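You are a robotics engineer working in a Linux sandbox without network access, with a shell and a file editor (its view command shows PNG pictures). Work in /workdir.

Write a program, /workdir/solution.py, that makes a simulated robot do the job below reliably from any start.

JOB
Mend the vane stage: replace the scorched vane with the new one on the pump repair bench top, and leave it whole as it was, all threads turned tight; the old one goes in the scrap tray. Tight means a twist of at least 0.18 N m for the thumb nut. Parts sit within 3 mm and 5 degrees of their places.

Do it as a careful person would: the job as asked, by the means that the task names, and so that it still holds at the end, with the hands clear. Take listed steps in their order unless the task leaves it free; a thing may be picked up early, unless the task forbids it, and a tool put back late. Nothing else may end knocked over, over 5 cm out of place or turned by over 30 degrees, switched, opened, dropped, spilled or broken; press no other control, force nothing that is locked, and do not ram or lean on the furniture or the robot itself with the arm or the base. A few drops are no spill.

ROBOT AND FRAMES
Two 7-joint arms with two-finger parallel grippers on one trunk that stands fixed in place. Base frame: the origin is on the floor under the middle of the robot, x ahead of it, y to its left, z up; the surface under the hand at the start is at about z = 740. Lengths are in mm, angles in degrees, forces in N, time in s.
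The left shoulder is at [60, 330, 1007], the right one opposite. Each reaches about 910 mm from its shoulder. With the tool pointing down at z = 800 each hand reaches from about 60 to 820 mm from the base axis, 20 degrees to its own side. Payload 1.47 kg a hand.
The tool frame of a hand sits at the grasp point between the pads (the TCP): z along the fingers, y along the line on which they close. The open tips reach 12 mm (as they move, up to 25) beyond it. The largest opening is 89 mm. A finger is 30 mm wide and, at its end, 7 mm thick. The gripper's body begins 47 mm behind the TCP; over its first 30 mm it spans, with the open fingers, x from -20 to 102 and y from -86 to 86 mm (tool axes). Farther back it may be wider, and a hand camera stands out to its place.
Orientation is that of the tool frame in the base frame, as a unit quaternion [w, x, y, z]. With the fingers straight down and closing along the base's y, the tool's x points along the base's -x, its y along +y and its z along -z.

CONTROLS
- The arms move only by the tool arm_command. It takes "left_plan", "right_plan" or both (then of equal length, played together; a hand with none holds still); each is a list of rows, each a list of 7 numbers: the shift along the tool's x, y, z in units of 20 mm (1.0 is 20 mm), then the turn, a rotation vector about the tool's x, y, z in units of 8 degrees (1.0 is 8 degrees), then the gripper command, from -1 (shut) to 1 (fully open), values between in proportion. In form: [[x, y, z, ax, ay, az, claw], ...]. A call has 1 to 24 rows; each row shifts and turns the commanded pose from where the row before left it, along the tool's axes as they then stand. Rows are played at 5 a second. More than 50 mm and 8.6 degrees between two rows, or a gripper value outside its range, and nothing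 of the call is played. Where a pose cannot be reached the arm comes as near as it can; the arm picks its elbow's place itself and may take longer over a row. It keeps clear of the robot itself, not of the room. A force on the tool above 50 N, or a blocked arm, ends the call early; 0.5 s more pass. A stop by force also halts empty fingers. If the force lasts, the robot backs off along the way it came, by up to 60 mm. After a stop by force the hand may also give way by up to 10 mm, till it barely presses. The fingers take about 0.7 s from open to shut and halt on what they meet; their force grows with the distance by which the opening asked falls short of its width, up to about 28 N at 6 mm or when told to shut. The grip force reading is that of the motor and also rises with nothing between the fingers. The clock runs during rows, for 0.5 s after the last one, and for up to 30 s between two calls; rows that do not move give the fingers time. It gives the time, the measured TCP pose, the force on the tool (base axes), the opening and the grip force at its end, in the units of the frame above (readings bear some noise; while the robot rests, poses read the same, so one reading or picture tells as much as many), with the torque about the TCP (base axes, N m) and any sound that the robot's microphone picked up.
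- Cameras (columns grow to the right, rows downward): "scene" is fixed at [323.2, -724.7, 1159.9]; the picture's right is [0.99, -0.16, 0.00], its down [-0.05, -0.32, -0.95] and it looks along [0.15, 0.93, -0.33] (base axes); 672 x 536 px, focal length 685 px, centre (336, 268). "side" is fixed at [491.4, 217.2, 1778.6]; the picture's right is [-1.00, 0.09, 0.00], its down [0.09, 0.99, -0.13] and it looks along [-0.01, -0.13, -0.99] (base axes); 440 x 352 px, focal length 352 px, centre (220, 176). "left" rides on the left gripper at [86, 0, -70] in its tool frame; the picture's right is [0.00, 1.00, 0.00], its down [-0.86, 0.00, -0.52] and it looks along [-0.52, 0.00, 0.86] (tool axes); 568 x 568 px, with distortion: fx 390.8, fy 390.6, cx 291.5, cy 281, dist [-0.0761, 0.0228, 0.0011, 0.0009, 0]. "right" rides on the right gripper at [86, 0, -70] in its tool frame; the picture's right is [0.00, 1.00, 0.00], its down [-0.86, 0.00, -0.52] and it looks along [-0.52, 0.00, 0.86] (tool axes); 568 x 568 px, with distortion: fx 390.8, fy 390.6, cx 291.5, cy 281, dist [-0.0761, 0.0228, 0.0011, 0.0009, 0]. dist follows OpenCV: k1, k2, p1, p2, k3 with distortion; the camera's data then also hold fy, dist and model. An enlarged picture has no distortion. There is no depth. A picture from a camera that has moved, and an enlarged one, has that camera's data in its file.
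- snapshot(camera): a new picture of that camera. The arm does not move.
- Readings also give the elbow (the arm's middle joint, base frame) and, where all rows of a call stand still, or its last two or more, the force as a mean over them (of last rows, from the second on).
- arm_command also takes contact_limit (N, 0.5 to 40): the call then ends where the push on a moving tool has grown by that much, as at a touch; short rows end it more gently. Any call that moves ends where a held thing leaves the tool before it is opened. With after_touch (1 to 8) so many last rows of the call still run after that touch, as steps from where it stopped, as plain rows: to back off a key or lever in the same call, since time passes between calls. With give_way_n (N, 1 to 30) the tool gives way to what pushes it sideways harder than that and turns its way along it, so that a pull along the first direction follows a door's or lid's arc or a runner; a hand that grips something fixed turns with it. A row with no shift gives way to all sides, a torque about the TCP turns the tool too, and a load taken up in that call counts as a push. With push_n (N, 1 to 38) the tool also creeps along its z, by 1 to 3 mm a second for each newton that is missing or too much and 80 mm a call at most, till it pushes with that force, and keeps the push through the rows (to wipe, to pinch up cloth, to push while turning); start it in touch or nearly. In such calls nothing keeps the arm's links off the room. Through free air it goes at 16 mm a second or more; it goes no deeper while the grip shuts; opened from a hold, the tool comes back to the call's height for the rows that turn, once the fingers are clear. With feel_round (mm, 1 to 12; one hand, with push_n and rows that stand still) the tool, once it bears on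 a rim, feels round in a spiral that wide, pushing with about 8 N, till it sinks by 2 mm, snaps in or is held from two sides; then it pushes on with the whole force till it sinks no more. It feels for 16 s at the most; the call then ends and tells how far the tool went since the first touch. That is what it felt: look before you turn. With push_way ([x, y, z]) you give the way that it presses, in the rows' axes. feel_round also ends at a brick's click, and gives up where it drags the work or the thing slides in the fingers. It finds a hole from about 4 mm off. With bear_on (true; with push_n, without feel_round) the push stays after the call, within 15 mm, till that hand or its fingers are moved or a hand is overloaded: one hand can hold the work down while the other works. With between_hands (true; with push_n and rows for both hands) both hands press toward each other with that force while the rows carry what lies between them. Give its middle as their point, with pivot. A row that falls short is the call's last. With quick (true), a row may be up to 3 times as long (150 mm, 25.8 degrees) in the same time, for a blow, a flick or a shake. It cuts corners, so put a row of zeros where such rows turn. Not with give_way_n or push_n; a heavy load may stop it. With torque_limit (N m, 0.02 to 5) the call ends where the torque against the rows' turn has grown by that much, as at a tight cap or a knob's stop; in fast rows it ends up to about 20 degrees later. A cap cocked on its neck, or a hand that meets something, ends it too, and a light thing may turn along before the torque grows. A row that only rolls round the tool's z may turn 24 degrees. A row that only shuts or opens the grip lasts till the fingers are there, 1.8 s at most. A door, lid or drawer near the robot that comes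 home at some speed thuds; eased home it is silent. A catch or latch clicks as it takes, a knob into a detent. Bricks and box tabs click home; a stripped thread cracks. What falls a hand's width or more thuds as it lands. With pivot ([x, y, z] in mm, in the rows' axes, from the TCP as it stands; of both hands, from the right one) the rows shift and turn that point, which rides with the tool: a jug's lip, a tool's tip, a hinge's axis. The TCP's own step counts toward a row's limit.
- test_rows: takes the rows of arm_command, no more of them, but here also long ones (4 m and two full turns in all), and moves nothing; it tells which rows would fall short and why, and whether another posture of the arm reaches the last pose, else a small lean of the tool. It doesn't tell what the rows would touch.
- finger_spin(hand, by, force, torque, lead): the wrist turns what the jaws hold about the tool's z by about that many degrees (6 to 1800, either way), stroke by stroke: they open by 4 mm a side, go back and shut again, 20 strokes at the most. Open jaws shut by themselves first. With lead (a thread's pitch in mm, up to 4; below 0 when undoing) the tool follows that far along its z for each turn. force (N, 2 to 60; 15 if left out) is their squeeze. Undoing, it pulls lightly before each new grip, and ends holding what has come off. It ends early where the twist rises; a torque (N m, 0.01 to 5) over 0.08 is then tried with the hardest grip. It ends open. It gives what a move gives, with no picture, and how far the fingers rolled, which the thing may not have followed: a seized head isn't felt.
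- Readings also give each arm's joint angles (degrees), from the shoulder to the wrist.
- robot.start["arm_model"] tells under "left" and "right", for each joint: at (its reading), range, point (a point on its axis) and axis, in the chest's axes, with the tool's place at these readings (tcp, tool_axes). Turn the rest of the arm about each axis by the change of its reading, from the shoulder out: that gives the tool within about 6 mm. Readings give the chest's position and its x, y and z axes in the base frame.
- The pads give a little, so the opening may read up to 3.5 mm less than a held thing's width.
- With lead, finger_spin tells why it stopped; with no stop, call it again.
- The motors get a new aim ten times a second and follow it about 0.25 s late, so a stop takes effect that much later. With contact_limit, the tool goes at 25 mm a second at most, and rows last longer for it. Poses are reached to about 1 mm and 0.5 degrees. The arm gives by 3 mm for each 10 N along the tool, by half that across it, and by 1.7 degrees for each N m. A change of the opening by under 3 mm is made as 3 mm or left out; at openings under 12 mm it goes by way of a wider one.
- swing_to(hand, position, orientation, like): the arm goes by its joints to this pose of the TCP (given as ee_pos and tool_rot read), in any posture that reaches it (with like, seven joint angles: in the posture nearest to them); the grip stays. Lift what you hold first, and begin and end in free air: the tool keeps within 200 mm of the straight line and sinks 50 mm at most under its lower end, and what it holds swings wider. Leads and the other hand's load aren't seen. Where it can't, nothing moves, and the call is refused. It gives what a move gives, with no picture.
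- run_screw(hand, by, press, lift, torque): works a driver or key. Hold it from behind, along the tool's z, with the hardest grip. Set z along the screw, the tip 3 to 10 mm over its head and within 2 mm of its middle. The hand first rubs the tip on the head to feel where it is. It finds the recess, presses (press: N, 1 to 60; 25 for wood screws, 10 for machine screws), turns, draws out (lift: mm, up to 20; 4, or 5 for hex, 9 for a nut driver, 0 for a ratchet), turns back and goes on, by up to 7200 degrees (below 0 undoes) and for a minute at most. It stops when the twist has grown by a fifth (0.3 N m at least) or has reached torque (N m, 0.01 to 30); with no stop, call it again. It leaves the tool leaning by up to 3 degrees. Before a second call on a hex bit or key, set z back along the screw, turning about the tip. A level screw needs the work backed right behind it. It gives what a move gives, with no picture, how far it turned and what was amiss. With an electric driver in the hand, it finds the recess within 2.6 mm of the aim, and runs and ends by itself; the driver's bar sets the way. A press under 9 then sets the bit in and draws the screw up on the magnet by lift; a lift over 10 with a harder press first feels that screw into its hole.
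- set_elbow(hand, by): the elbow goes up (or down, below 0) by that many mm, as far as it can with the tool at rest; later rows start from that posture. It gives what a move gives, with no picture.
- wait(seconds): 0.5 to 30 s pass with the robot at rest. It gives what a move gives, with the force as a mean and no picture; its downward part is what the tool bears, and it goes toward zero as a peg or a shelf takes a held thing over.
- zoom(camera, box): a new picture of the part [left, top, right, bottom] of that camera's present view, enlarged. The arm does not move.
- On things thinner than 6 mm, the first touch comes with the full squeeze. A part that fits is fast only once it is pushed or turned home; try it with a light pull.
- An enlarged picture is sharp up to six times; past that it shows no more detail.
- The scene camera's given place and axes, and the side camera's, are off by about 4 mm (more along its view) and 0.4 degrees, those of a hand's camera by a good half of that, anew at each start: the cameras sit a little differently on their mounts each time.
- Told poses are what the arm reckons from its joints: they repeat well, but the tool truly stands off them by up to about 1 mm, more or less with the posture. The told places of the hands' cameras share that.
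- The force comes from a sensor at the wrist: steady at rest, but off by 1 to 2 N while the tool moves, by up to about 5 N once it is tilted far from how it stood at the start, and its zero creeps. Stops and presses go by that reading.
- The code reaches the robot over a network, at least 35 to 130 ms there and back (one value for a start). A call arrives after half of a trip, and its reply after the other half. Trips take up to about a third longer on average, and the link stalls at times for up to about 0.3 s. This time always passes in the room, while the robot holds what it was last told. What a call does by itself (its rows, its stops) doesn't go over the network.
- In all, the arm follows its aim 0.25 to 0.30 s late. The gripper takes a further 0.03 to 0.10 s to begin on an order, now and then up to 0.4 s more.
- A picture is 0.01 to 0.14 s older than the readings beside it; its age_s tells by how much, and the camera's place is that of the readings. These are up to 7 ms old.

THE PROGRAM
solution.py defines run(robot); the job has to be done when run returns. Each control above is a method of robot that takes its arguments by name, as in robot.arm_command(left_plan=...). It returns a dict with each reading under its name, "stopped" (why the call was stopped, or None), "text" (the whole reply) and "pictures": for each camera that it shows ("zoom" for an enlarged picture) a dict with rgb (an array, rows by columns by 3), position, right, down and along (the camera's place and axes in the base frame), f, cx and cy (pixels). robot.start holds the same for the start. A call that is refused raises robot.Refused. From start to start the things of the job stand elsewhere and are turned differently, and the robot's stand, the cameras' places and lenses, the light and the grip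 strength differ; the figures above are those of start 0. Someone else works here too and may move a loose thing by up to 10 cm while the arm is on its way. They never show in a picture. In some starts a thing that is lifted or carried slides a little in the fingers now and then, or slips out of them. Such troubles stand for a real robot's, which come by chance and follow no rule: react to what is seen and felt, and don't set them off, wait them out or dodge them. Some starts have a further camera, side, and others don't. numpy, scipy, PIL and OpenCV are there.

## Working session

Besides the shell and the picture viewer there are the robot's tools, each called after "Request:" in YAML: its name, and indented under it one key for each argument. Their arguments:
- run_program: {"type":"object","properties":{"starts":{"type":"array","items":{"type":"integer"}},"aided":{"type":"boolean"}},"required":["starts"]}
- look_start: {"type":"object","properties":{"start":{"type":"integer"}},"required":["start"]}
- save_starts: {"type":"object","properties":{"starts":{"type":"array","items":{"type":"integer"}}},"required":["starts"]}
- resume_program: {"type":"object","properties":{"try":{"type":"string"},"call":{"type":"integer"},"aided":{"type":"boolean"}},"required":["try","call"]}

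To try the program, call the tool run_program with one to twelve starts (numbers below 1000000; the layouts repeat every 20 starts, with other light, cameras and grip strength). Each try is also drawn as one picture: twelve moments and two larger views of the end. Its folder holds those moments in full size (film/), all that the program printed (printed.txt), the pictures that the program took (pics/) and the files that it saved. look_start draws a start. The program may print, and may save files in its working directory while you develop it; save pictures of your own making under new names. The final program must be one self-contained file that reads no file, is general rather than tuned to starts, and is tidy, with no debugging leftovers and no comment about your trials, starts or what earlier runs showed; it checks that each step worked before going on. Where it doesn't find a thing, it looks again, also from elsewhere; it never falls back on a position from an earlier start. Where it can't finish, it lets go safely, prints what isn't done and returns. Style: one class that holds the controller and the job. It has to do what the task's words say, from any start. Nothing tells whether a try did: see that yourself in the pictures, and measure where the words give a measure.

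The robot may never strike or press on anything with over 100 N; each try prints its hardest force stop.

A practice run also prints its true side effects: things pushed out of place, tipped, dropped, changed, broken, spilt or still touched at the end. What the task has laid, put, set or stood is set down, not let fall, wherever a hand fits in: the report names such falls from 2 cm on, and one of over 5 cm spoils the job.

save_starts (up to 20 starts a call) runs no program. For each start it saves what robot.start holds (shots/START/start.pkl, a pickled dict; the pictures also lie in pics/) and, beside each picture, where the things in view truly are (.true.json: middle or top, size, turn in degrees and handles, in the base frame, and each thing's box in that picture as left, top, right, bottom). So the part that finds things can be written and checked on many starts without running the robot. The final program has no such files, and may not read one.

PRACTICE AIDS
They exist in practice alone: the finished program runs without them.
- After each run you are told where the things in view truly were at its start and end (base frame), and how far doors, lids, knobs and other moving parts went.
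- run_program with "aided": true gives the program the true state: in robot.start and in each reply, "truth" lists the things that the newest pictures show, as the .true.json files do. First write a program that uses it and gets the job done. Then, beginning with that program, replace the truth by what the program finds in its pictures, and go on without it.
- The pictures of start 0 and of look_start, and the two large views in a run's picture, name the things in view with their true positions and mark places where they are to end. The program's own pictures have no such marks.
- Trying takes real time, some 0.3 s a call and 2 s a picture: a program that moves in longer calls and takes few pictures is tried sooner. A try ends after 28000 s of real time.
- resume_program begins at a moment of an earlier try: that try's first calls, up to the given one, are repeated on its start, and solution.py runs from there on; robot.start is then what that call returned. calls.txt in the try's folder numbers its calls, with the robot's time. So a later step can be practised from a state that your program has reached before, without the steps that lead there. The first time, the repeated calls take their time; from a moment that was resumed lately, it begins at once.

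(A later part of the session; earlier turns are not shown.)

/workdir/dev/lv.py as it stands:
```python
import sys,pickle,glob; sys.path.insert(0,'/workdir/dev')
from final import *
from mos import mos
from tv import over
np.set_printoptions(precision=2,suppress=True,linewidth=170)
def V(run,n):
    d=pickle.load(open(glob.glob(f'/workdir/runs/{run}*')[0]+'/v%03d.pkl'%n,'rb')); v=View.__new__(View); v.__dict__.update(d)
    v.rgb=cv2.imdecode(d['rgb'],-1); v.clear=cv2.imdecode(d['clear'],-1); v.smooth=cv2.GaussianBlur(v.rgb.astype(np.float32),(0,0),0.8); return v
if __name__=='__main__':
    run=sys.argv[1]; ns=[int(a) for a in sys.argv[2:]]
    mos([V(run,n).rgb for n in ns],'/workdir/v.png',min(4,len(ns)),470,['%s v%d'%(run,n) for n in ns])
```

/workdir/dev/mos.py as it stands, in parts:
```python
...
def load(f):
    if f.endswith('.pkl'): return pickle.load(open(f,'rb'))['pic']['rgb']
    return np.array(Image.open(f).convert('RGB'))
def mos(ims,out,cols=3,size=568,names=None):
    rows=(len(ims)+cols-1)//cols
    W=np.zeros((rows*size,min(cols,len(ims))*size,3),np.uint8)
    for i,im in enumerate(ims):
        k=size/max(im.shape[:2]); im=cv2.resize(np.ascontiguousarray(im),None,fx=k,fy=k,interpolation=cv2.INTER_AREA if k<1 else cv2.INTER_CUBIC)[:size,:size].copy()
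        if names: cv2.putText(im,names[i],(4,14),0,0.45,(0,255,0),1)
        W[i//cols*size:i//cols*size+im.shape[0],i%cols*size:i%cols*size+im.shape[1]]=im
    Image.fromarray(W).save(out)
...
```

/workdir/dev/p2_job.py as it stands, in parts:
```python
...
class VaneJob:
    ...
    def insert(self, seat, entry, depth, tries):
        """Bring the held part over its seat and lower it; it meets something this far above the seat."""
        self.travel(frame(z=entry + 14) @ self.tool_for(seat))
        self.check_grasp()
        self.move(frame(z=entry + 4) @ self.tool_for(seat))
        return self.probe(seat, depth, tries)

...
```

```bash
cd /workdir; ls runs; for s in 0 3 4 5; do echo == $s; wc -l runs/018_start$s/log.txt; done; cut -c1-170 runs/018_start0/log.txt | sed -n 1,260p | grep -v "stroke" | head -190
```

```text
002_start0
003_start0
004_start0
005_start0
006_start0
007_start0
008_start0
009_start0
010_start0
011_start0
012_start0
013_start0
014_start1
014_start2
015_start1
016_start1
017_start1
017_start3
017_start4
017_start7
018_start0
018_start3
018_start4
018_start5
== 0
202 runs/018_start0/log.txt
== 3
62 runs/018_start3/log.txt
== 4
207 runs/018_start4/log.txt
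== 5
207 runs/018_start5/log.txt
   0.0 stage_in dict_values([<<run_path>.View object at 0x7f3fc8a81400>, <<run_path>.View object at 0x7f3fc8a9da90>]) <520.0 0.0 740.0 y0.0> 260 = <449.1 49.0 741.7 y89.4
   3.4 > survey left <449.1 49.0 741.7 y89.4>
  11.3  lower <444.6 51.3 851.3 y-125.9> = 12.39 at <444.8 50.7 863.7 y-125.9> F [0.4, 0.0, 0.8] w 0.0
  25.6  fit (v1,v2,v3,v4,v5,v6) <446.0 50.4 739.3 y90.1> d [-0.99 -1.42  0.    0.    0.    0.19] q0.90 mount [-2.14  0.94 -2.24 -0.12  0.11 -0.13]
  25.6 tray_in v-1 <496.0 300.4 739.3 y0.0> = <543.0 358.4 739.3 y56.3>
  30.9 > survey right <446.0 50.4 739.3 y90.1>
  39.6  lower <448.1 49.5 854.2 y134.4> = 10.00 at <449.1 49.0 864.2 y134.4 t-0.1,-0.3> F [0.3, 0.4, 0.3] w 0.0
  54.0  fit (v7,v8,v9,v10,v11,v12) <447.1 50.5 739.8 y90.1> d [1.06 1.07 0.   0.   0.   0.5 ] q0.97 mount [-0.66 -1.09 -0.87  0.06  0.26 -0.44]
  54.0 > find_new_vane right
  60.1  part_in v13 new vane <507.1 -199.5 743.8 y0.0> 150 = <506.8 -199.4 743.7 y90.8>
  60.1 > undo right thumb nut
  72.3  lower <447.2 0.5 850.3 y-78.5> = -0.60 at <446.6 0.0 849.7 y-78.4> F [0.3, -0.4, -0.1] w 35.6
 140.3  lift = True at <446.7 -0.4 866.6 y159.5> F [0.1, -0.1, -0.9] w 24.8
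 140.3  > put_aside right thumb nut
 140.3   > park right
 145.6     TRUE thumb nut [  0.5   0.5 -20.8] 27.0 1 [777.0, 792.0]
 145.6    check_grasp = ([ 1.51 -0.86  0.95  0.05  0.07  0.  ],1.00)
 149.3    lower <315.6 40.1 763.7 y60.4 t0.3,-0.1> = 3.75 at <316.0 40.1 767.4 y60.7 t0.4,0.1> F [-0.2, 0.2, 0.4] w 24.8
 149.3    > release right <317.5 40.7 739.8 y60.4>
 150.7   park = True
 150.7 > undo right thumb nut
 158.7  lower <447.0 100.5 850.3 y-70.9> = -0.30 at <447.4 100.0 850.0 y-71.0> F [-0.2, 0.0, -0.1] w 36.0
 224.0  lift = True at <447.5 100.2 868.1 y167.0 t0.3,0.2> F [0.3, 0.5, -0.5] w 24.8
 224.0  > put_aside right thumb nut
 224.0   > park right
 230.1     TRUE thumb nut [  0.2  -0.3 -24.7] -5.0 0 [774.0, 788.0]
 230.1    check_grasp = ([ 1.92 -0.02 -3.11 -0.06 -0.16  0.  ],1.00)
 233.6    lower <435.9 -100.0 767.7 y30.3> = 3.79 at <436.0 -100.0 771.5 y30.3> F [0.0, 0.1, -0.2] w 24.8
 233.6    > release right <437.2 -99.4 739.8 y30.1>
 235.1   park = True
 235.1 > put_aside right end cover
 235.1  > fetch right end cover
 240.0   part_in v16 end cover <447.1 50.5 815.8 y90.1> 15 = <447.1 50.6 815.6 y90.1>
 244.9    lower <447.1 50.6 850.6 y90.1> = -0.89 at <446.2 50.1 849.7 y90.0> F [0.3, 0.2, 0.2] w 44.0
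 249.2   take end cover <447.1 50.6 815.6 y90.1> = True at <446.5 50.2 850.4 y90.0 t-0.3,-0.2> F [0.3, 0.5, 0.1] w 26.0
 249.2    # stopped in row 1 (right hand): the held thing left  F [0.6, 0.1, -0.2] w 0.0 [446.6, 51.1, 874.1] J [13.2, 23.3, 35.1, 107.1, -16.2, 54.8, -34.4]
 250.7   ! lift Lost 
 250.7  ! fetch Lost 
 251.6  > fetch right end cover
 254.7   part_in v17 end cover <447.1 50.6 815.6 y90.1> 15 = <447.6 50.8 815.6 y90.1>
 260.0    lower <447.6 50.8 850.6 y90.1> = 0.16 at <447.5 51.1 850.8 y90.0> F [-0.4, 0.2, 0.4] w 44.4
 261.8   take end cover <447.6 50.8 815.6 y90.1> = True at <446.8 51.0 850.7 y90.0 t-0.3,-0.2> F [-2.6, -0.4, 0.2] w 26.0
 263.4   lift = True at <447.8 50.6 873.5 y90.0> F [-0.1, 0.1, -1.4] w 26.0
 263.4  fetch = True
 263.4  > park right
 267.2    TRUE end cover [  0.2  -0.3 -22.8] -90.0 0 [776.0, 800.0]
 267.2   check_grasp = ([ 0.21 -1.12  0.13  0.01 -0.1  -0.06],0.91)
 271.0   lower <336.2 180.5 770.7 y90.1 t-0.3,-0.3> = 4.08 at <336.9 180.5 774.8 y90.0> F [-0.3, 0.0, 0.4] w 26.0
 271.0   > release right <337.9 180.5 739.8 y90.1>
 272.4  park = True
 272.4 > put_aside right stator ring
 272.4  > fetch right stator ring
 277.3   part_in v19 stator ring <447.1 50.5 785.8 y90.1> 15 = <447.0 50.5 785.7 y90.1>
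 282.8    lower <447.0 50.5 811.7 y90.1> = -0.11 at <447.4 50.2 811.6 y90.1> F [-0.1, 0.0, 0.2] w 88.8
 285.4   take stator ring <447.0 50.5 785.7 y90.1> = True at <446.7 50.8 811.9 y90.1 t-0.3,-0.2> F [-0.3, -0.2, 0.9] w 78.0
 288.2   lift = True at <447.0 50.5 864.9 y90.1 t-0.3,-0.2> F [0.0, -0.2, -2.5] w 78.0
 288.2  fetch = True
 288.2  > park right
 292.2    TRUE stator ring [ -0.3  -0.6 -11.4] -90.0 0 [776.0, 806.0]
 292.2   check_grasp = ([ 0.4  -0.95  0.16 -0.11 -0.22  0.04],0.95)
 295.9   lower <316.3 -79.5 761.8 y90.0 t-0.4,-0.4> = 4.28 at <317.0 -79.8 766.1 y90.1 t-0.5,-0.3> F [0.3, 0.3, -2.2] w 78.0
 295.9   > release right <317.7 -79.7 739.8 y90.2>
 297.4  park = True
 300.6 > take_out_vane left
 305.7  find_slot = <445.9 51.0 739.3 y90.3>
 312.0   lower <446.1 18.7 822.3 y-89.7> = -0.60 at <445.9 19.0 821.7 y-89.7 t-0.5,-0.2> F [0.0, 0.3, 0.2] w 20.4
 314.1  take scorched vane <446.0 30.5 785.3 y90.3> <-11.8 0.0 37.0 y-180.0> = True at <446.1 17.2 822.2 y-89.8 t-0.4,-0.4> F [1.0, -2.3, 0.4] w 6.0
 316.8  lift = True at <446.0 19.0 875.1 y-89.5 t-0.4,-0.2> F [-0.2, 0.2, 0.1] w 6.0
 316.8  > scrap left scorched vane
 322.0   TRUE scorched vane [  2.6  11.2 -23.3] -106.0 0 [901.0, 930.0]
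 322.0   tray_in v22 <543.0 358.4 739.3 y56.3> = <547.8 359.8 739.3 y56.8>
 326.7   lower <543.0 358.4 776.3 y-106.6> = 5.60 at <542.1 358.4 781.9 y-106.5> F [-0.4, 0.5, 0.9] w 6.0
 326.7   > release left <545.8 371.3 745.1 y73.5 t-0.3,-0.1>
 330.6 > put_in_vane right
 336.3  find_slot = <447.0 49.8 739.8 y90.1>
 336.3  > fetch right new vane
 340.5   part_in v24 new vane <506.8 -199.4 743.7 y90.8> 15 = <506.9 -199.3 743.7 y90.2>
 347.9    lower <507.0 -211.1 780.7 y90.2> = -0.41 at <506.2 -211.3 780.3 y90.2> F [-0.2, 0.1, 0.3] w 20.0
 351.0   take new vane <506.9 -199.3 743.7 y90.2> = True at <507.0 -211.4 780.6 y90.2> F [-1.5, -0.1, 0.2] w 6.0
 352.2   lift = True at <507.3 -210.9 795.0 y90.2> F [0.1, 0.4, -0.1] w 6.0
 352.2  fetch = True
 352.2  > into_slot right <447.1 29.3 785.8 y90.1>
 352.2   > insert right <447.1 29.3 785.8 y90.1> 29 22 ((3,0),(3,0.90),(3,-0.90),(3,1.80),(3,-1.80))
 356.5     TRUE vane [  0.6  11.7 -21.7] -90.0 1 [829.0, 858.0]
 356.5    check_grasp = ([-0.03  0.    0.01 -0.   -0.11 -0.01],0.48)
 359.5     lower <447.3 20.1 841.7 y90.1> = 0.01 at <446.8 20.4 841.7 y90.2 t-0.4,-0.2> F [-2.3, 1.3, 1.3] w 6.0
 359.5    probe <447.1 29.3 785.8 y90.1> 22 ((3,0),(3,0.90),(3,-0.90),(3,1.80),(3,-1.80)) = True
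 359.5   insert = True
 362.5    lower <446.7 17.6 819.7 y90.1> = 20.41 at <446.6 17.5 840.1 y90.1 t-0.3,-0.3> F [-0.4, 0.7, 0.0] w 6.0
 370.4    lower <446.7 16.7 819.7 y90.1> = 4.21 at <446.2 16.5 823.9 y90.0 t-0.6,0.0> F [-2.4, 3.4, 1.1] w 6.0
 370.4   probe <447.1 29.3 785.8 y90.1> 0 ((0.42,0.58),(-0.48,0.58),(-1.38,0.58),(-2.28,0.58)) = True
 370.4  into_slot = True
 370.4  > release right <447.1 29.3 785.8 y90.1>
 375.6  seen_at new vane <447.1 29.3 785.8 y90.1> (2,1,0.30,0,0,4) = [-0.58  0.21 -0.05  0.    0.   -0.  ]
 375.6 > put_on right stator ring
 375.6  > fetch right stator ring
 379.3   part_in v27 stator ring <317.7 -79.7 739.8 y90.2> 15 = <318.2 -79.4 739.9 y90.2>
 386.8    lower <318.2 -79.4 765.9 y90.2> = 0.12 at <318.0 -79.2 766.0 y90.5 t0.4,-0.4> F [0.4, 0.2, 0.4] w 88.8
 389.2   take stator ring <318.2 -79.4 739.9 y90.2> = True at <317.9 -79.1 766.4 y90.4 t0.4,-0.2> F [0.0, 0.5, 0.3] w 78.0
 390.4   lift = True at <317.4 -79.2 780.1 y90.5 t0.4,-0.2> F [0.2, 0.0, -1.9] w 78.0
 390.4  fetch = True
 390.4  > insert right <447.1 50.5 785.8 y90.1> 49.00 0 [7]
 394.3    TRUE stator ring [  0.5  -1.3 -14. ] -92.0 1 [846.0, 878.0]
 394.3   check_grasp = ([ 0.12 -1.04 -2.76 -0.39 -0.26 -1.82],0.95)
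 401.8    lower <446.0 50.8 812.1 y92.2 t0.0,-0.5> = 2.82 at <446.4 50.9 814.9 y92.3 t0.1,-0.7> F [-2.4, -0.1, 5.8] w 78.0
 401.8   probe <447.1 50.5 785.8 y90.1> 0 [7] = True
 401.8  insert = True
 401.8  > release right <447.1 50.5 785.8 y90.1>
 405.6  seen_at stator ring <447.1 50.5 785.8 y90.1> = [-0.63  0.04  0.2  -0.12 -0.09  0.02]
 405.6 > put_on right end cover
 405.6  > fetch right end cover
 409.5   part_in v30 end cover <337.9 180.5 739.8 y90.1> 15 = <337.7 180.5 740.0 y90.1>
 414.5    lower <337.7 180.5 775.0 y90.1> = -0.56 at <338.2 179.3 774.4 y90.2> F [0.4, 0.5, 0.9] w 44.0
 417.4   take end cover <337.7 180.5 740.0 y90.1> = True at <337.6 180.6 774.8 y90.2 t0.3,-0.2> F [-0.3, 0.5, 0.6] w 26.0
 418.6   lift = True at <337.8 180.6 789.0 y90.2> F [0.1, 0.3, -1.1] w 26.0
 418.6  fetch = True
 418.6  > insert right <447.1 50.5 815.8 y90.1> 19.00 0 [7]
 422.4    TRUE end cover [  0.   -0.3 -22.9] -90.0 0 [849.0, 873.0]
 422.4   check_grasp = ([ 0.14 -0.88  0.07 -0.13  0.   -0.05],0.95)
 427.1    lower <446.1 50.5 847.6 y90.3> = 3.12 at <446.4 51.2 850.7 y90.2> F [-0.7, 0.0, 5.0] w 26.0
 427.1   probe <447.1 50.5 815.8 y90.1> 0 [7] = True
 427.1  insert = True
 427.1  > release right <447.1 50.5 815.8 y90.1>
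 432.4  seen_at end cover <447.1 50.5 815.8 y90.1> = [-0.2  -0.48 -0.12 -0.18  0.05 -0.13]
 432.4 > screw_on right thumb nut
 432.4  > fetch right thumb nut
 435.8   part_in v33 thumb nut <317.5 40.7 739.8 y60.4> 15 = <317.1 40.6 740.0 y0.0>
 442.2    lower <317.1 40.6 767.5 y60.0> = -0.15 at <316.8 41.1 767.3 y60.3 t0.2,-0.3> F [0.2, -0.2, -0.1] w 36.0
 444.0   take thumb nut <317.1 40.6 740.0 y60.0> = True at <317.2 40.8 767.6 y60.2 t0.2,-0.3> F [0.2, -0.2, 0.8] w 24.8
 445.2   lift = True at <317.0 40.5 781.6 y60.2> F [0.0, 0.2, -0.4] w 24.8
 445.2  fetch = True
 445.2  > insert right <447.2 0.5 828.8 y159.5> 6.00 0 [7]
 450.5    TRUE thumb nut [  1.6  -0.4 -20.2] 125.0 0 [850.0, 864.0]
 450.5   check_grasp = ([-1.47 -0.53  0.56  0.09 -0.18 -0.  ],1.00)
 456.7    lower <445.3 0.5 852.9 y159.6 t0.5,0.2> = 3.72 at <444.8 0.5 856.6 y159.6 t0.5,0.1> F [-0.2, -0.3, 0.1] w 24.8
 456.7   probe <447.2 0.5 828.8 y159.5> 0 [7] = True
 456.7  insert = True
 456.7  > run_down right thumb nut 6.00
 519.5    # stopped in row 5 (right hand): the torque grew by   F [-0.8, -0.2, 0.6] w 24.8 [446.0, -0.0, 850.3] J [15.3, 17.4, 26.6, 117.3, -10.5, 47.6, -62.5]
 521.3  run_down = True
 521.3  > tighten right thumb nut
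0.02 0.02 0.23 0.25 0.30 0.38 0.41  529.1  tighten = True
 533.3  nut_rise thumb nut = -0.02
 533.3 > screw_on right thumb nut
 533.3  > fetch right thumb nut
 536.6   part_in v36 thumb nut <437.2 -99.4 739.8 y30.1> 15 = <437.0 -99.2 739.9 y0.0>
 543.1    lower <437.0 -99.2 767.4 y30.0> = -0.13 at <436.7 -98.9 767.3 y30.6> F [0.2, 0.5, 0.2] w 36.0
 544.9   take thumb nut <437.0 -99.2 739.9 y30.0> = True at <436.5 -99.0 767.0 y30.6> F [0.1, 0.4, 0.5] w 24.8
 546.1   lift = True at <436.7 -99.4 780.6 y30.5> F [-0.1, -0.1, -0.3] w 24.8
 546.1  fetch = True
 546.1  > insert right <447.0 100.5 828.8 y167.1> 6.00 0 [7]
 552.2    TRUE thumb nut [  1.    0.2 -19.9] 132.0 0 [848.0, 862.0]
 552.2   check_grasp = ([-1.73 -0.5   0.62  0.06 -0.04 -0.  ],1.00)
 557.4    lower <445.4 100.3 852.3 y167.7> = 3.65 at <444.7 100.3 855.9 y167.7> F [0.2, 0.2, 0.5] w 24.8
 557.4   probe <447.0 100.5 828.8 y167.1> 0 [7] = True
 557.4  insert = True
 557.4  > run_down right thumb nut 6.00
 618.4    # stopped in row 5 (right hand): the torque grew by   F [0.4, 1.0, -0.1] w 24.8 [446.4, 99.9, 850.0] J [24.1, 30.9, 28.4, 98.9, -17.6, 54.9, -66.0]
 620.0  run_down = True
 620.0  > tighten right thumb nut
0.01 0.20 0.20 0.35 0.40  626.5  tighten = True
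 631.1  nut_rise thumb nut = -0.09
```

```bash
cd /workdir; awk '$1>=330' runs/018_start4/log.txt | cut -c1-190 | head -100; ls runs/018_start4 runs/018_start4/film; cat runs/018_start4/printed.txt | tail -20
```

```text
 331.0   take new vane <607.6 -349.3 744.0 y91.3> = True at <607.5 -361.3 780.8 y91.1 t-0.3,-0.0> F [-2.1, 0.1, -0.3] w 5.9
 332.1   lift = True at <608.1 -361.0 795.4 y91.1> F [0.1, 0.4, -0.5] w 5.9
 332.1  fetch = True
 332.1  > into_slot right <547.7 -120.2 786.0 y90.1>
 332.1   > insert right <547.7 -120.2 786.0 y90.1> 29 22 ((3,0),(3,0.90),(3,-0.90),(3,1.80),(3,-1.80))
 336.0     TRUE vane [ -0.8  11.  -22.7] -90.0 1 [829.0, 858.0]
 336.0    check_grasp = ([-0.45  0.    1.51 -0.    2.39 -0.01],0.42)
 339.9     lower <547.9 -129.2 841.8 y90.1 t-0.3,0.0> = 10.52 at <549.3 -128.9 852.3 y90.2 t-0.6,0.1> F [0.4, -0.2, 0.5] w 5.9
 344.2     lower <547.0 -129.2 841.8 y90.1 t-0.3,0.0> = -0.18 at <546.8 -129.6 841.6 y90.0> F [0.2, 0.5, 0.1] w 5.9
 344.2    probe <547.7 -120.2 786.0 y90.1> 22 ((3,0),(3,0.90),(3,-0.90),(3,1.80),(3,-1.80)) = True
 344.2   insert = True
 347.1    lower <547.0 -131.9 819.8 y90.1 t-0.3,0.0> = 20.42 at <546.9 -132.1 840.2 y90.2> F [0.1, 0.4, 0.1] w 5.9
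 349.8    lower <547.0 -132.8 819.8 y90.1 t-0.3,0.0> = 20.22 at <546.9 -132.6 840.0 y89.6 t-0.5,0.2> F [-0.4, 0.5, -0.3] w 5.9
 356.9    lower <547.0 -133.7 819.8 y90.1 t-0.3,0.0> = 16.42 at <546.1 -133.6 836.2 y90.4 t-0.2,0.7> F [1.6, 4.6, -3.9] w 5.9
 356.9    #   F [2.4, 7.4, -7.5] w 5.9 [546.2, -133.5, 836.3] J [26.9, 19.8, -5.4, 114.2, 3.2, 46.2, -70.6]
 357.8    #   F [1.4, 7.9, -8.3] w 5.9 [546.4, -133.3, 836.3] J [27.2, 20.2, -5.6, 113.5, 2.8, 47.1, -69.9]
 359.6    lower <547.0 -134.6 819.8 y90.1 t-0.3,0.0> = 16.42 at <546.4 -133.3 836.2 y89.8 t-0.6,-0.2> F [-0.2, 1.6, -0.9] w 5.9
 360.4   probe <547.7 -120.2 786.0 y90.1> 0 ((0.32,0.97),(-0.58,0.97),(-1.48,0.97),(-2.38,0.97)) = False
 360.4  into_slot = False
 360.4  > park right
 364.4    TRUE vane [  0.   11.6 -22.6] -90.0 1 [776.0, 805.0]
 364.4   check_grasp = ([-0.06  0.   -0.03  0.01 -0.31  0.02],0.35)
 368.0   lower <557.8 38.7 772.8 y89.9 t-0.3,0.0> = 4.12 at <558.5 38.5 776.9 y90.2 t-0.3,0.2> F [-0.1, 0.5, 0.1] w 5.9
 368.0   > release right <558.3 50.6 740.0 y90.2>
 369.4  park = True
 369.4  > fetch right new vane
 372.3   part_in v26 new vane <558.3 50.6 740.0 y90.2> 15 = <559.9 50.8 740.0 y89.9>
 377.9    lower <559.9 39.0 777.0 y89.9> = 0.28 at <559.8 39.7 777.3 y89.5> F [0.7, 0.4, 0.0] w 20.0
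 379.7   take new vane <559.9 50.8 740.0 y89.9> = True at <559.6 39.5 776.9 y89.5> F [0.5, 0.3, -0.1] w 5.9
 380.9   lift = True at <559.7 39.4 791.0 y89.6> F [0.5, 1.0, -0.3] w 5.9
 380.9  fetch = True
 380.9  > into_slot right <547.7 -120.2 786.0 y90.1>
 380.9   > insert right <547.7 -120.2 786.0 y90.1> 29 22 ((3,0),(3,0.90),(3,-0.90),(3,1.80),(3,-1.80))
 385.3     TRUE vane [  0.   10.7 -23.8] -90.0 1 [827.0, 856.0]
 385.3    check_grasp = ([ 0.78  0.   -0.89  0.    0.32  0.  ],0.42)
 391.7     lower <547.7 -128.5 841.9 y90.1> = 0.92 at <546.7 -128.9 842.8 y90.1> F [-4.0, -0.8, 2.7] w 5.9
 391.7    probe <547.7 -120.2 786.0 y90.1> 22 ((3,0),(3,0.90),(3,-0.90),(3,1.80),(3,-1.80)) = True
 391.7   insert = True
 394.6    lower <546.5 -131.9 819.9 y90.1> = 20.22 at <546.7 -132.1 840.1 y90.1> F [-0.2, 0.3, 0.0] w 5.9
 399.2    lower <546.5 -132.8 819.9 y90.1> = 20.32 at <546.6 -132.5 840.2 y90.0> F [-0.6, 0.4, -0.4] w 5.9
 406.4    lower <546.5 -133.7 819.9 y90.1> = 15.32 at <546.1 -133.3 835.2 y90.1> F [0.4, 4.0, -4.8] w 5.9
 409.0    lower <546.5 -134.6 819.9 y90.1> = 17.12 at <546.3 -133.4 837.0 y90.2> F [-0.6, 2.1, -0.7] w 5.9
 409.8   probe <547.7 -120.2 786.0 y90.1> 0 ((-0.35,1.14),(-1.25,1.14),(-2.15,1.14),(-3.05,1.14)) = False
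 409.8  into_slot = False
 409.8  > park right
 413.7    TRUE vane [ -0.3  10.5 -23.7] -90.0 1 [774.0, 803.0]
 413.7   check_grasp = ([ 0.89 -0.   -1.88 -0.   -2.65 -0.01],0.48)
 417.3   lower <557.5 39.4 772.9 y89.9> = 5.72 at <557.5 39.1 778.6 y89.8> F [0.3, 0.1, 0.8] w 5.9
 417.3   > release right <557.5 50.5 740.0 y89.8>
 418.7  park = True
 418.7  > fetch right new vane
 421.5   part_in v29 new vane <557.5 50.5 740.0 y89.8> 15 = <559.0 50.2 740.0 y89.8>
 427.9    lower <559.0 38.4 777.0 y89.8> = 0.12 at <558.6 38.5 777.1 y89.8> F [0.5, 0.4, -0.1] w 20.0
 429.7   take new vane <559.0 50.2 740.0 y89.8> = True at <558.7 38.6 777.4 y89.8> F [0.3, 0.4, 0.0] w 5.9
 430.9   lift = True at <558.8 38.8 791.3 y89.8> F [0.1, 0.4, -0.4] w 5.9
 430.9  fetch = True
 430.9  > into_slot right <547.7 -120.2 786.0 y90.1>
 430.9   > insert right <547.7 -120.2 786.0 y90.1> 29 22 ((3,0),(3,0.90),(3,-0.90),(3,1.80),(3,-1.80))
 430.9    # stopped in row 9 (right hand): the held thing left ['heard: thud'] F [0.3, 0.1, -0.1] w 0.0 [550.4, -101.2, 901.1] J [25.3, 17.1, -0.2, 106.2, -0.1, 56.6, -65.1]
 433.2   ! insert Lost 
 433.2  ! into_slot Lost 
 434.0  > fetch right new vane
 438.5   part_in v30 new vane <559.0 50.2 740.0 y89.8> 15 = None
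 441.9   part_in v31 new vane <559.0 50.2 740.0 y89.8> 220 = <549.5 -90.4 739.9 y103.3>
 441.9   # stopped in row 9 (right hand): the force on the to  F [0.7, 0.5, 0.9] w 49.9 [552.7, -102.5, 838.2] J [22.2, 22.9, 2.8, 109.1, -1.3, 48.5, -77.7]
 446.2   part_in v32 new vane <549.5 -90.4 739.9 y103.3> 15 = None
 449.1   part_in v33 new vane <549.5 -90.4 739.9 y103.3> 220 = <553.3 -89.3 739.9 y89.7>
 449.1   #   F [-5.8, -3.8, 20.5] w 52.4 [555.2, -100.6, 837.4] J [21.9, 23.5, 3.1, 108.3, -1.2, 48.6, -64.1]
 451.9   #   F [-16.8, -8.1, 36.3] w 55.7 [550.0, -100.2, 834.3] J [21.6, 23.3, 3.5, 109.2, -0.9, 48.2, -64.6]
 453.2   #   F [-4.7, 0.8, 8.1] w 53.2 [549.4, -99.0, 818.4] J [22.4, 24.1, 3.1, 111.1, -2.0, 44.5, -63.2]
 454.3   part_in v34 new vane <553.3 -89.3 739.9 y89.7> 15 = None
 458.5   part_in v35 new vane <553.3 -89.3 739.9 y89.7> 220 = <552.5 -92.4 739.9 y89.9>
 458.5   #   F [-4.2, -3.2, 17.7] w 51.3 [554.1, -104.8, 837.8] J [22.9, 23.0, 1.7, 109.0, -0.7, 48.4, -65.2]
 461.2   #   F [-13.6, -7.3, 34.1] w 55.7 [551.7, -104.7, 835.4] J [22.6, 23.1, 2.0, 109.2, -0.2, 48.4, -65.6]
 462.2   #   F [-15.5, -7.6, 34.1] w 56.1 [550.3, -104.7, 834.4] J [22.5, 23.1, 2.1, 109.4, -0.2, 48.4, -65.9]
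 463.2   part_in v36 new vane <552.5 -92.4 739.9 y89.9> 15 = <547.6 -86.1 739.8 y86.8>
 466.3    #   F [-19.3, -10.2, 36.2] w 48.0 [546.1, -97.8, 827.1] J [23.0, 23.3, 2.7, 110.7, -1.4, 46.2, -60.7]
 467.5    # stopped in row 1 (right hand): the force on the to  F [3.8, 2.3, -0.2] w 48.0 [546.2, -96.7, 823.1] J [22.8, 23.6, 3.0, 110.9, -1.2, 45.8, -60.8]
 469.4    lower <546.9 -97.9 776.8 y86.8> = 46.18 at <546.3 -96.7 823.0 y87.1 t-0.6,0.3> F [-3.4, 0.9, 0.8] w 48.0
 469.4    # stopped in row 1 (right hand): the force on the to  F [6.3, 3.0, -0.1] w 48.0 [546.5, -96.9, 823.5] J [22.1, 24.0, 3.6, 110.0, -0.8, 47.0, -61.2]
 470.4   take new vane <547.6 -86.1 739.8 y86.8> = False at <546.5 -96.9 823.5 y87.1 t-1.3,0.4> F [6.3, 3.0, -0.1] w 48.0
 471.2   #   F [8.7, 7.3, -11.8] w 48.0 [546.2, -96.6, 823.6] J [22.8, 23.5, 3.2, 110.8, -2.1, 46.0, -59.7]
 472.0   #   F [7.6, 7.5, -11.2] w 48.0 [545.9, -96.8, 824.1] J [22.9, 23.0, 3.1, 111.7, -2.3, 45.0, -59.3]
 473.1   part_in v37 new vane <547.6 -86.1 739.8 y86.8> 15 = <547.6 -93.9 739.8 y88.6>
 473.1    #   F [10.2, 16.5, -9.0] w 48.0 [545.9, -97.3, 824.6] J [22.4, 22.8, 3.4, 112.0, -1.8, 44.7, -60.5]
 474.1    #   F [12.1, 27.5, -15.5] w 48.0 [546.0, -98.6, 824.9] J [21.6, 22.7, 4.0, 112.1, -1.6, 44.7, -63.4]
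 475.1    #   F [-7.4, 17.8, 12.4] w 48.0 [546.0, -98.9, 825.0] J [21.2, 22.9, 4.3, 111.9, -1.6, 44.7, -64.0]
 476.1    #   F [-14.2, 13.9, 27.2] w 48.0 [546.0, -99.0, 824.8] J [21.1, 22.8, 4.4, 112.2, -1.7, 44.2, -64.2]
 477.9    lower <547.3 -105.7 776.8 y88.6> = 47.87 at <546.0 -99.1 824.7 y90.5 t0.4,1.1> F [-3.9, 0.8, 1.9] w 48.0
 477.9    # stopped in row 1 (right hand): the force on the to  F [2.8, 2.8, -0.9] w 48.0 [546.1, -99.1, 824.9] J [20.8, 23.0, 4.8, 111.6, -1.6, 45.2, -64.3]
 478.8   take new vane <547.6 -93.9 739.8 y88.6> = False at <546.1 -99.1 824.9 y90.6 t-0.0,0.8> F [2.8, 2.8, -0.9] w 48.0
 478.8   #   F [4.7, 10.1, -4.1] w 48.0 [546.1, -99.1, 825.1] J [21.0, 22.9, 4.6, 111.8, -2.1, 45.0, -63.6]
 479.6   #   F [7.0, 19.3, -8.0] w 48.0 [545.9, -99.3, 825.0] J [21.1, 22.7, 4.5, 112.0, -2.3, 44.9, -62.8]
 480.4   #   F [7.4, 19.4, -7.0] w 48.0 [545.8, -99.6, 825.2] J [21.2, 22.7, 4.4, 112.0, -2.2, 44.9, -62.2]
 481.5   part_in v38 new vane <547.6 -93.9 739.8 y88.6> 15 = None
 481.5   # stopped in row 2 (right hand): the force on the to  F [1.2, 3.1, -0.3] w 48.0 [546.0, -99.7, 826.3] J [21.0, 23.0, 4.5, 111.2, -1.8, 45.9, -62.0]
 483.8   part_in v39 new vane <547.6 -93.9 739.8 y88.6> 220 = None
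 483.8   part_in v39 new vane <547.6 -93.9 740.0 y88.6> 220 = None
 483.8   # stopped in row 3 (right hand): the force on the to  F [4.6, 2.4, -0.2] w 48.0 [546.5, -99.8, 827.3] J [20.9, 23.4, 4.6, 110.2, -2.0, 47.5, -61.7]
 487.1   part_in v40 new vane <547.6 -93.9 739.8 y88.6> 220 = None
runs/018_start4:
calls.txt
film
film.png
log.txt
pics
printed.txt
solution.py
v001.pkl
v002.pkl
v003.pkl
v004.pkl
v005.pkl
v006.pkl
v007.pkl
v008.pkl
v009.pkl
v010.pkl
v011.pkl
v012.pkl
v013.pkl
v014.pkl
v015.pkl
v016.pkl
v017.pkl
v018.pkl
v019.pkl
v020.pkl
v021.pkl
v022.pkl
v023.pkl
v024.pkl
v025.pkl
v026.pkl
v027.pkl
v028.pkl
v029.pkl
v030.pkl
v031.pkl
v032.pkl
v033.pkl
v034.pkl
v035.pkl
v036.pkl
v037.pkl
v038.pkl
v039.pkl
v040.pkl
v041.pkl
v042.pkl
v043.pkl
v044.pkl

runs/018_start4/film:
00_0s.png
01_24s.png
02_50s.png
03_78s.png
04_102s.png
05_128s.png
06_162s.png
07_204s.png
08_254s.png
09_335s.png
10_414s.png
11_500s.png
 433.2   ! insert Lost 
 433.2  ! into_slot Lost 
 500.4  ! fetch Unfinished the new vane was not found
 500.4 ! put_in_vane Unfinished the new vane was not found
Not done: the new vane was not found
end t 500.4 real 274
```

```bash
cd /workdir; grep -n -B6 -A12 "left the tool\|held thing" runs/018_start5/log.txt | cut -c1-170 | head -90; echo; tail -25 runs/018_start3/log.txt | cut -c1-170
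```

```text
145- 434.4   part_in v35 thumb nut <561.9 -242.8 740.2 y0.0> 15 = <562.7 -243.3 740.2 y0.0>
146- 439.9    lower <562.7 -243.3 767.7 y75.0> = 0.16 at <562.9 -243.3 767.9 y74.9> F [0.3, 0.0, 0.0] w 36.1
147- 441.9   take thumb nut <562.7 -243.3 740.2 y75.0> = True at <563.1 -243.1 768.2 y74.9> F [0.5, 0.0, 0.3] w 24.9
148- 443.1   lift = True at <562.3 -243.1 781.9 y74.9> F [0.3, -0.2, -0.7] w 24.9
149- 443.1  fetch = True
150- 443.1  > insert right <495.2 -148.5 828.7 y141.6> 6.00 0 [7]
151: 443.1   # stopped in row 4 (right hand): the held thing left  F [0.2, -0.2, -0.5] w 0.0 [562.2, -243.0, 886.0] J [22.3, 12.9, -13.1, 115.2, 3.6, 52.2, -67.7]
152- 444.4  ! insert Lost 
153- 445.2  > fetch right thumb nut
154- 448.7   part_in v36 thumb nut <562.7 -243.3 740.2 y0.0> 15 = <566.2 -243.8 740.2 y0.0>
155- 460.0    lower <566.2 -243.8 767.7 y-90.0> = -0.30 at <566.2 -243.8 767.4 y-90.3> F [0.8, -0.4, -0.1] w 35.3
156- 461.8   take thumb nut <566.2 -243.8 740.2 y-90.0> = True at <566.2 -243.9 767.7 y-90.3> F [0.9, -0.3, -0.1] w 26.0
157- 463.1   lift = True at <566.4 -243.4 782.6 y-90.3> F [0.4, -0.4, -0.6] w 26.0
158- 463.1  fetch = True
159- 463.1  > insert right <495.2 -148.5 828.7 y141.6> 6.00 0 [7]
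160- 472.2    TRUE thumb nut [ -1.2   0.6 -21.1] -127.0 0 [848.0, 862.0]
161- 472.2   check_grasp = ([ 2.51 -0.85 -0.62  0.17  0.11  0.  ],1.00)
162- 476.6    lower <496.6 -150.7 853.8 y141.3> = 2.99 at <496.7 -150.6 856.8 y141.3> F [0.4, -0.5, 0.7] w 26.0
163- 476.6   probe <495.2 -148.5 828.7 y141.6> 0 [7] = True
--
183- 565.5   part_in v39 thumb nut <484.9 51.8 739.7 y45.0> 15 = <484.0 52.0 740.1 y0.0>
184- 571.0    lower <484.0 52.0 767.6 y45.0> = -0.11 at <483.7 51.8 767.5 y45.2> F [0.8, -0.4, -0.1] w 36.1
185- 572.8   take thumb nut <484.0 52.0 740.1 y45.0> = True at <483.7 51.8 767.8 y45.2> F [1.0, -0.3, 0.0] w 25.5
186- 574.0   lift = True at <483.4 52.1 781.6 y45.2> F [0.5, -0.2, -0.9] w 25.5
187- 574.0  fetch = True
188- 574.0  > insert right <495.1 -48.5 828.7 y151.9> 6.00 0 [7]
189: 574.0   # stopped in row 4 (right hand): the held thing left  F [0.6, -0.3, -0.5] w 0.0 [483.0, 51.4, 885.0] J [35.1, 23.6, 8.0, 99.9, -3.9, 56.7, -0.6]
190- 575.4  ! insert Lost 
191- 576.2  > fetch right thumb nut
192- 579.8   part_in v40 thumb nut <484.0 52.0 740.1 y0.0> 15 = None
193- 584.4   part_in v41 thumb nut <484.0 52.0 740.1 y0.0> 220 = None
194- 584.4   part_in v41 thumb nut <484.0 52.0 739.7 y0.0> 220 = None
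195- 591.0   part_in v42 thumb nut <484.0 52.0 740.1 y0.0> 220 = None
196- 591.0   part_in v42 thumb nut <484.0 52.0 739.7 y0.0> 220 = None
197- 595.8   part_in v43 thumb nut <484.0 52.0 740.1 y0.0> 220 = None
198- 595.8   part_in v43 thumb nut <484.0 52.0 739.7 y0.0> 220 = None
199- 599.3   part_in v44 thumb nut <484.0 52.0 740.1 y0.0> 220 = None
200- 599.3   part_in v44 thumb nut <484.0 52.0 739.7 y0.0> 220 = None
201- 604.2   part_in v45 thumb nut <484.0 52.0 740.1 y0.0> 220 = None

 167.9   > release right <498.3 53.2 828.6 y0.0>
 169.3   > fetch right thumb nut
 172.3    part_in v18 thumb nut <498.3 53.2 828.6 y0.0> 15 = <498.2 53.6 828.0 y0.0>
 177.9     lower <498.2 53.6 855.5 y30.0> = -0.08 at <498.5 53.4 855.4 y30.3> F [-0.6, -0.1, 0.6] w 35.6
 179.8    take thumb nut <498.2 53.6 828.0 y30.0> = True at <499.2 52.3 855.6 y30.1> F [0.1, -2.4, 1.1] w 25.7
 181.0    lift = False at <499.1 52.3 855.7 y30.1> F [0.9, -1.3, 0.5] w 25.7
 181.0   fetch = False
 181.0   > release right <498.2 53.6 828.0 y0.0>
 182.5   > fetch right thumb nut
 185.7    part_in v19 thumb nut <498.2 53.6 828.0 y0.0> 15 = <497.2 53.5 827.5 y0.0>
 192.0     lower <497.2 53.5 855.0 y45.0> = -0.47 at <497.4 53.5 854.5 y44.9> F [-0.8, 0.1, 0.6] w 36.0
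 193.9    take thumb nut <497.2 53.5 827.5 y45.0> = True at <498.2 52.4 855.1 y44.8> F [1.1, -1.6, 0.7] w 25.7
 195.2    lift = False at <498.1 52.3 855.3 y44.9> F [0.7, -1.6, 1.3] w 25.7
 195.2   fetch = False
 195.2   > release right <497.2 53.5 827.5 y0.0>
 196.6   > fetch right thumb nut
 199.7    part_in v20 thumb nut <497.2 53.5 827.5 y0.0> 15 = <496.9 53.2 826.9 y0.0>
 206.1     lower <496.9 53.2 854.4 y45.0> = -0.14 at <496.5 53.0 854.3 y44.9> F [-0.9, -0.3, 0.6] w 35.6
 208.0    take thumb nut <496.9 53.2 826.9 y45.0> = True at <497.7 52.2 854.8 y44.8 t-0.0,-0.3> F [1.3, -2.1, 1.0] w 25.7
 209.2    lift = False at <497.6 52.1 855.0 y45.0> F [0.6, -2.0, 1.7] w 25.7
 209.2   fetch = False
 209.2   > release right <496.9 53.2 826.9 y0.0>
 210.8  ! put_aside Unfinished the thumb nut could not be brought to its place
 210.8 ! undo Unfinished the thumb nut could not be brought to its place
Not done: the thumb nut could not be brought to its place
```

```bash
cd /workdir; ls shots | head -30 | tr '\n' ' '; cat dev/mos.py; python3 - <<'E'
import sys; sys.path.insert(0,'dev')
from mos import mos
import cv2,glob,pickle
ims=[pickle.load(open(f'shots/{s}/start.pkl','rb'))['pictures']['scene']['rgb'][120:460,120:560] for s in range(20)]
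mos(ims,'v.png',5,380,[str(s) for s in range(20)])
E
```

```text
0 1 10 11 12 13 14 15 16 17 18 19 2 3 4 5 6 7 8 9 import sys,pickle,cv2,numpy as np
from PIL import Image
def load(f):
    if f.endswith('.pkl'): return pickle.load(open(f,'rb'))['pic']['rgb']
    return np.array(Image.open(f).convert('RGB'))
def mos(ims,out,cols=3,size=568,names=None):
    rows=(len(ims)+cols-1)//cols
    W=np.zeros((rows*size,min(cols,len(ims))*size,3),np.uint8)
    for i,im in enumerate(ims):
        k=size/max(im.shape[:2]); im=cv2.resize(np.ascontiguousarray(im),None,fx=k,fy=k,interpolation=cv2.INTER_AREA if k<1 else cv2.INTER_CUBIC)[:size,:size].copy()
        if names: cv2.putText(im,names[i],(4,14),0,0.45,(0,255,0),1)
        W[i//cols*size:i//cols*size+im.shape[0],i%cols*size:i%cols*size+im.shape[1]]=im
    Image.fromarray(W).save(out)
if __name__=='__main__':
    out,cols,size=sys.argv[1],int(sys.argv[2]),int(sys.argv[3]); fs=sys.argv[4:]
    mos([load(f) for f in fs],out,cols,size,['/'.join(f.split('/')[-3:]).replace('runs/','').replace('pics/','') for f in fs])
```

View /workdir/v.png

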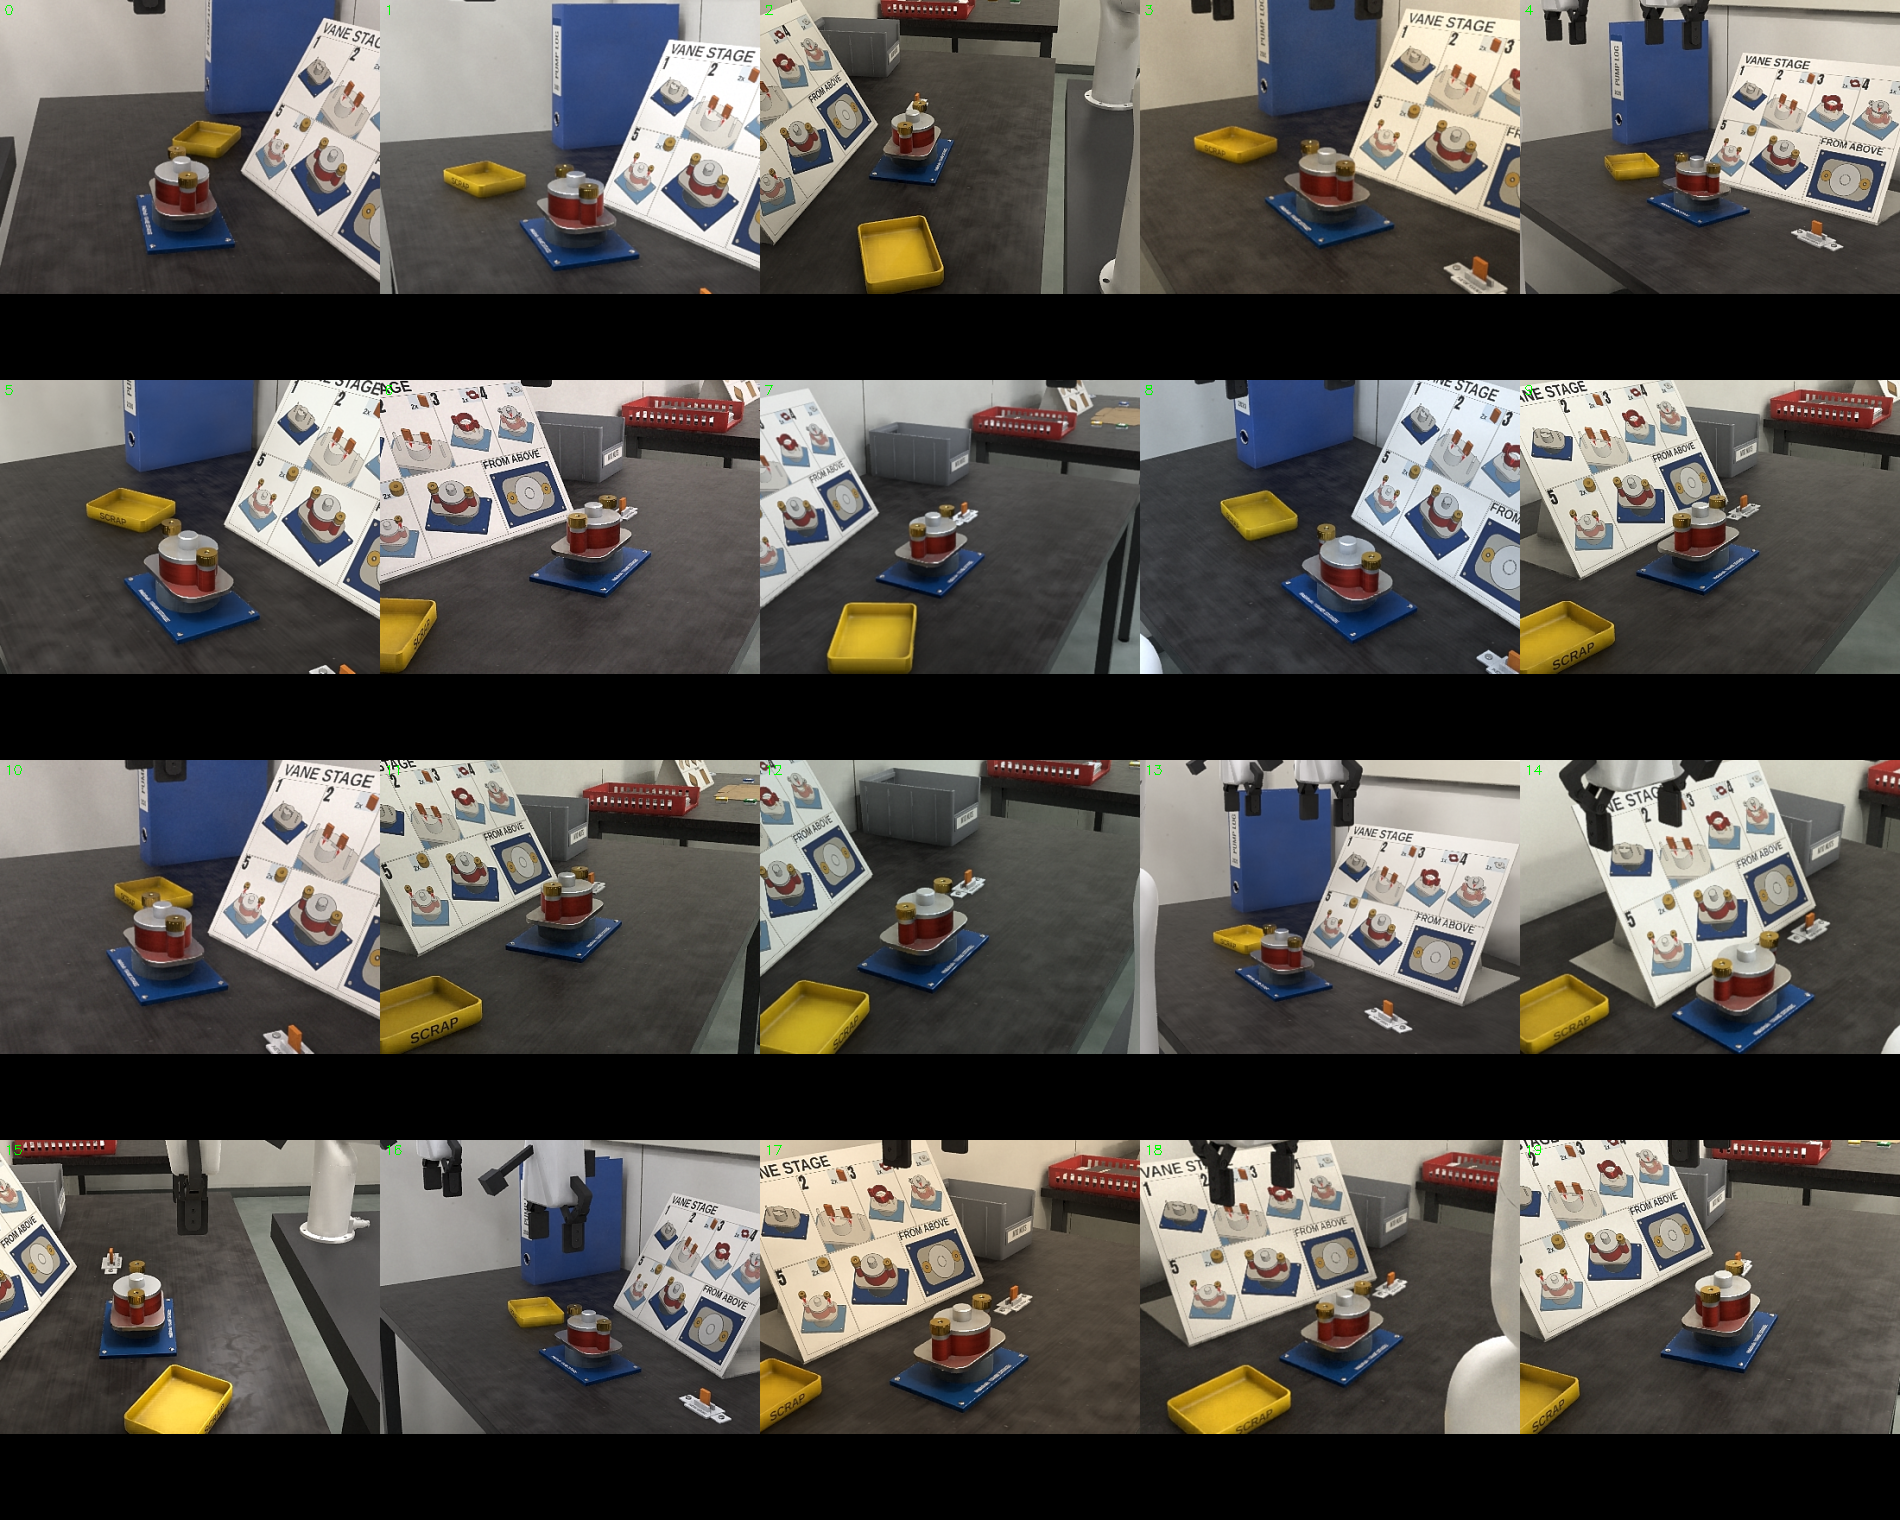

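```bash
cd /workdir; python3 - <<'E'
import sys; sys.path.insert(0,'dev')
from lv import *
L=[('018_start4',31),('018_start5',41),('018_start5',42),('018_start0',21),('018_start0',22),('018_start0',25),('018_start0',26),('018_start0',24)]
mos([V(r,n).rgb for r,n in L],'v.png',4,480,['%s v%d'%x for x in L])
E
```

```text
(no output)
```

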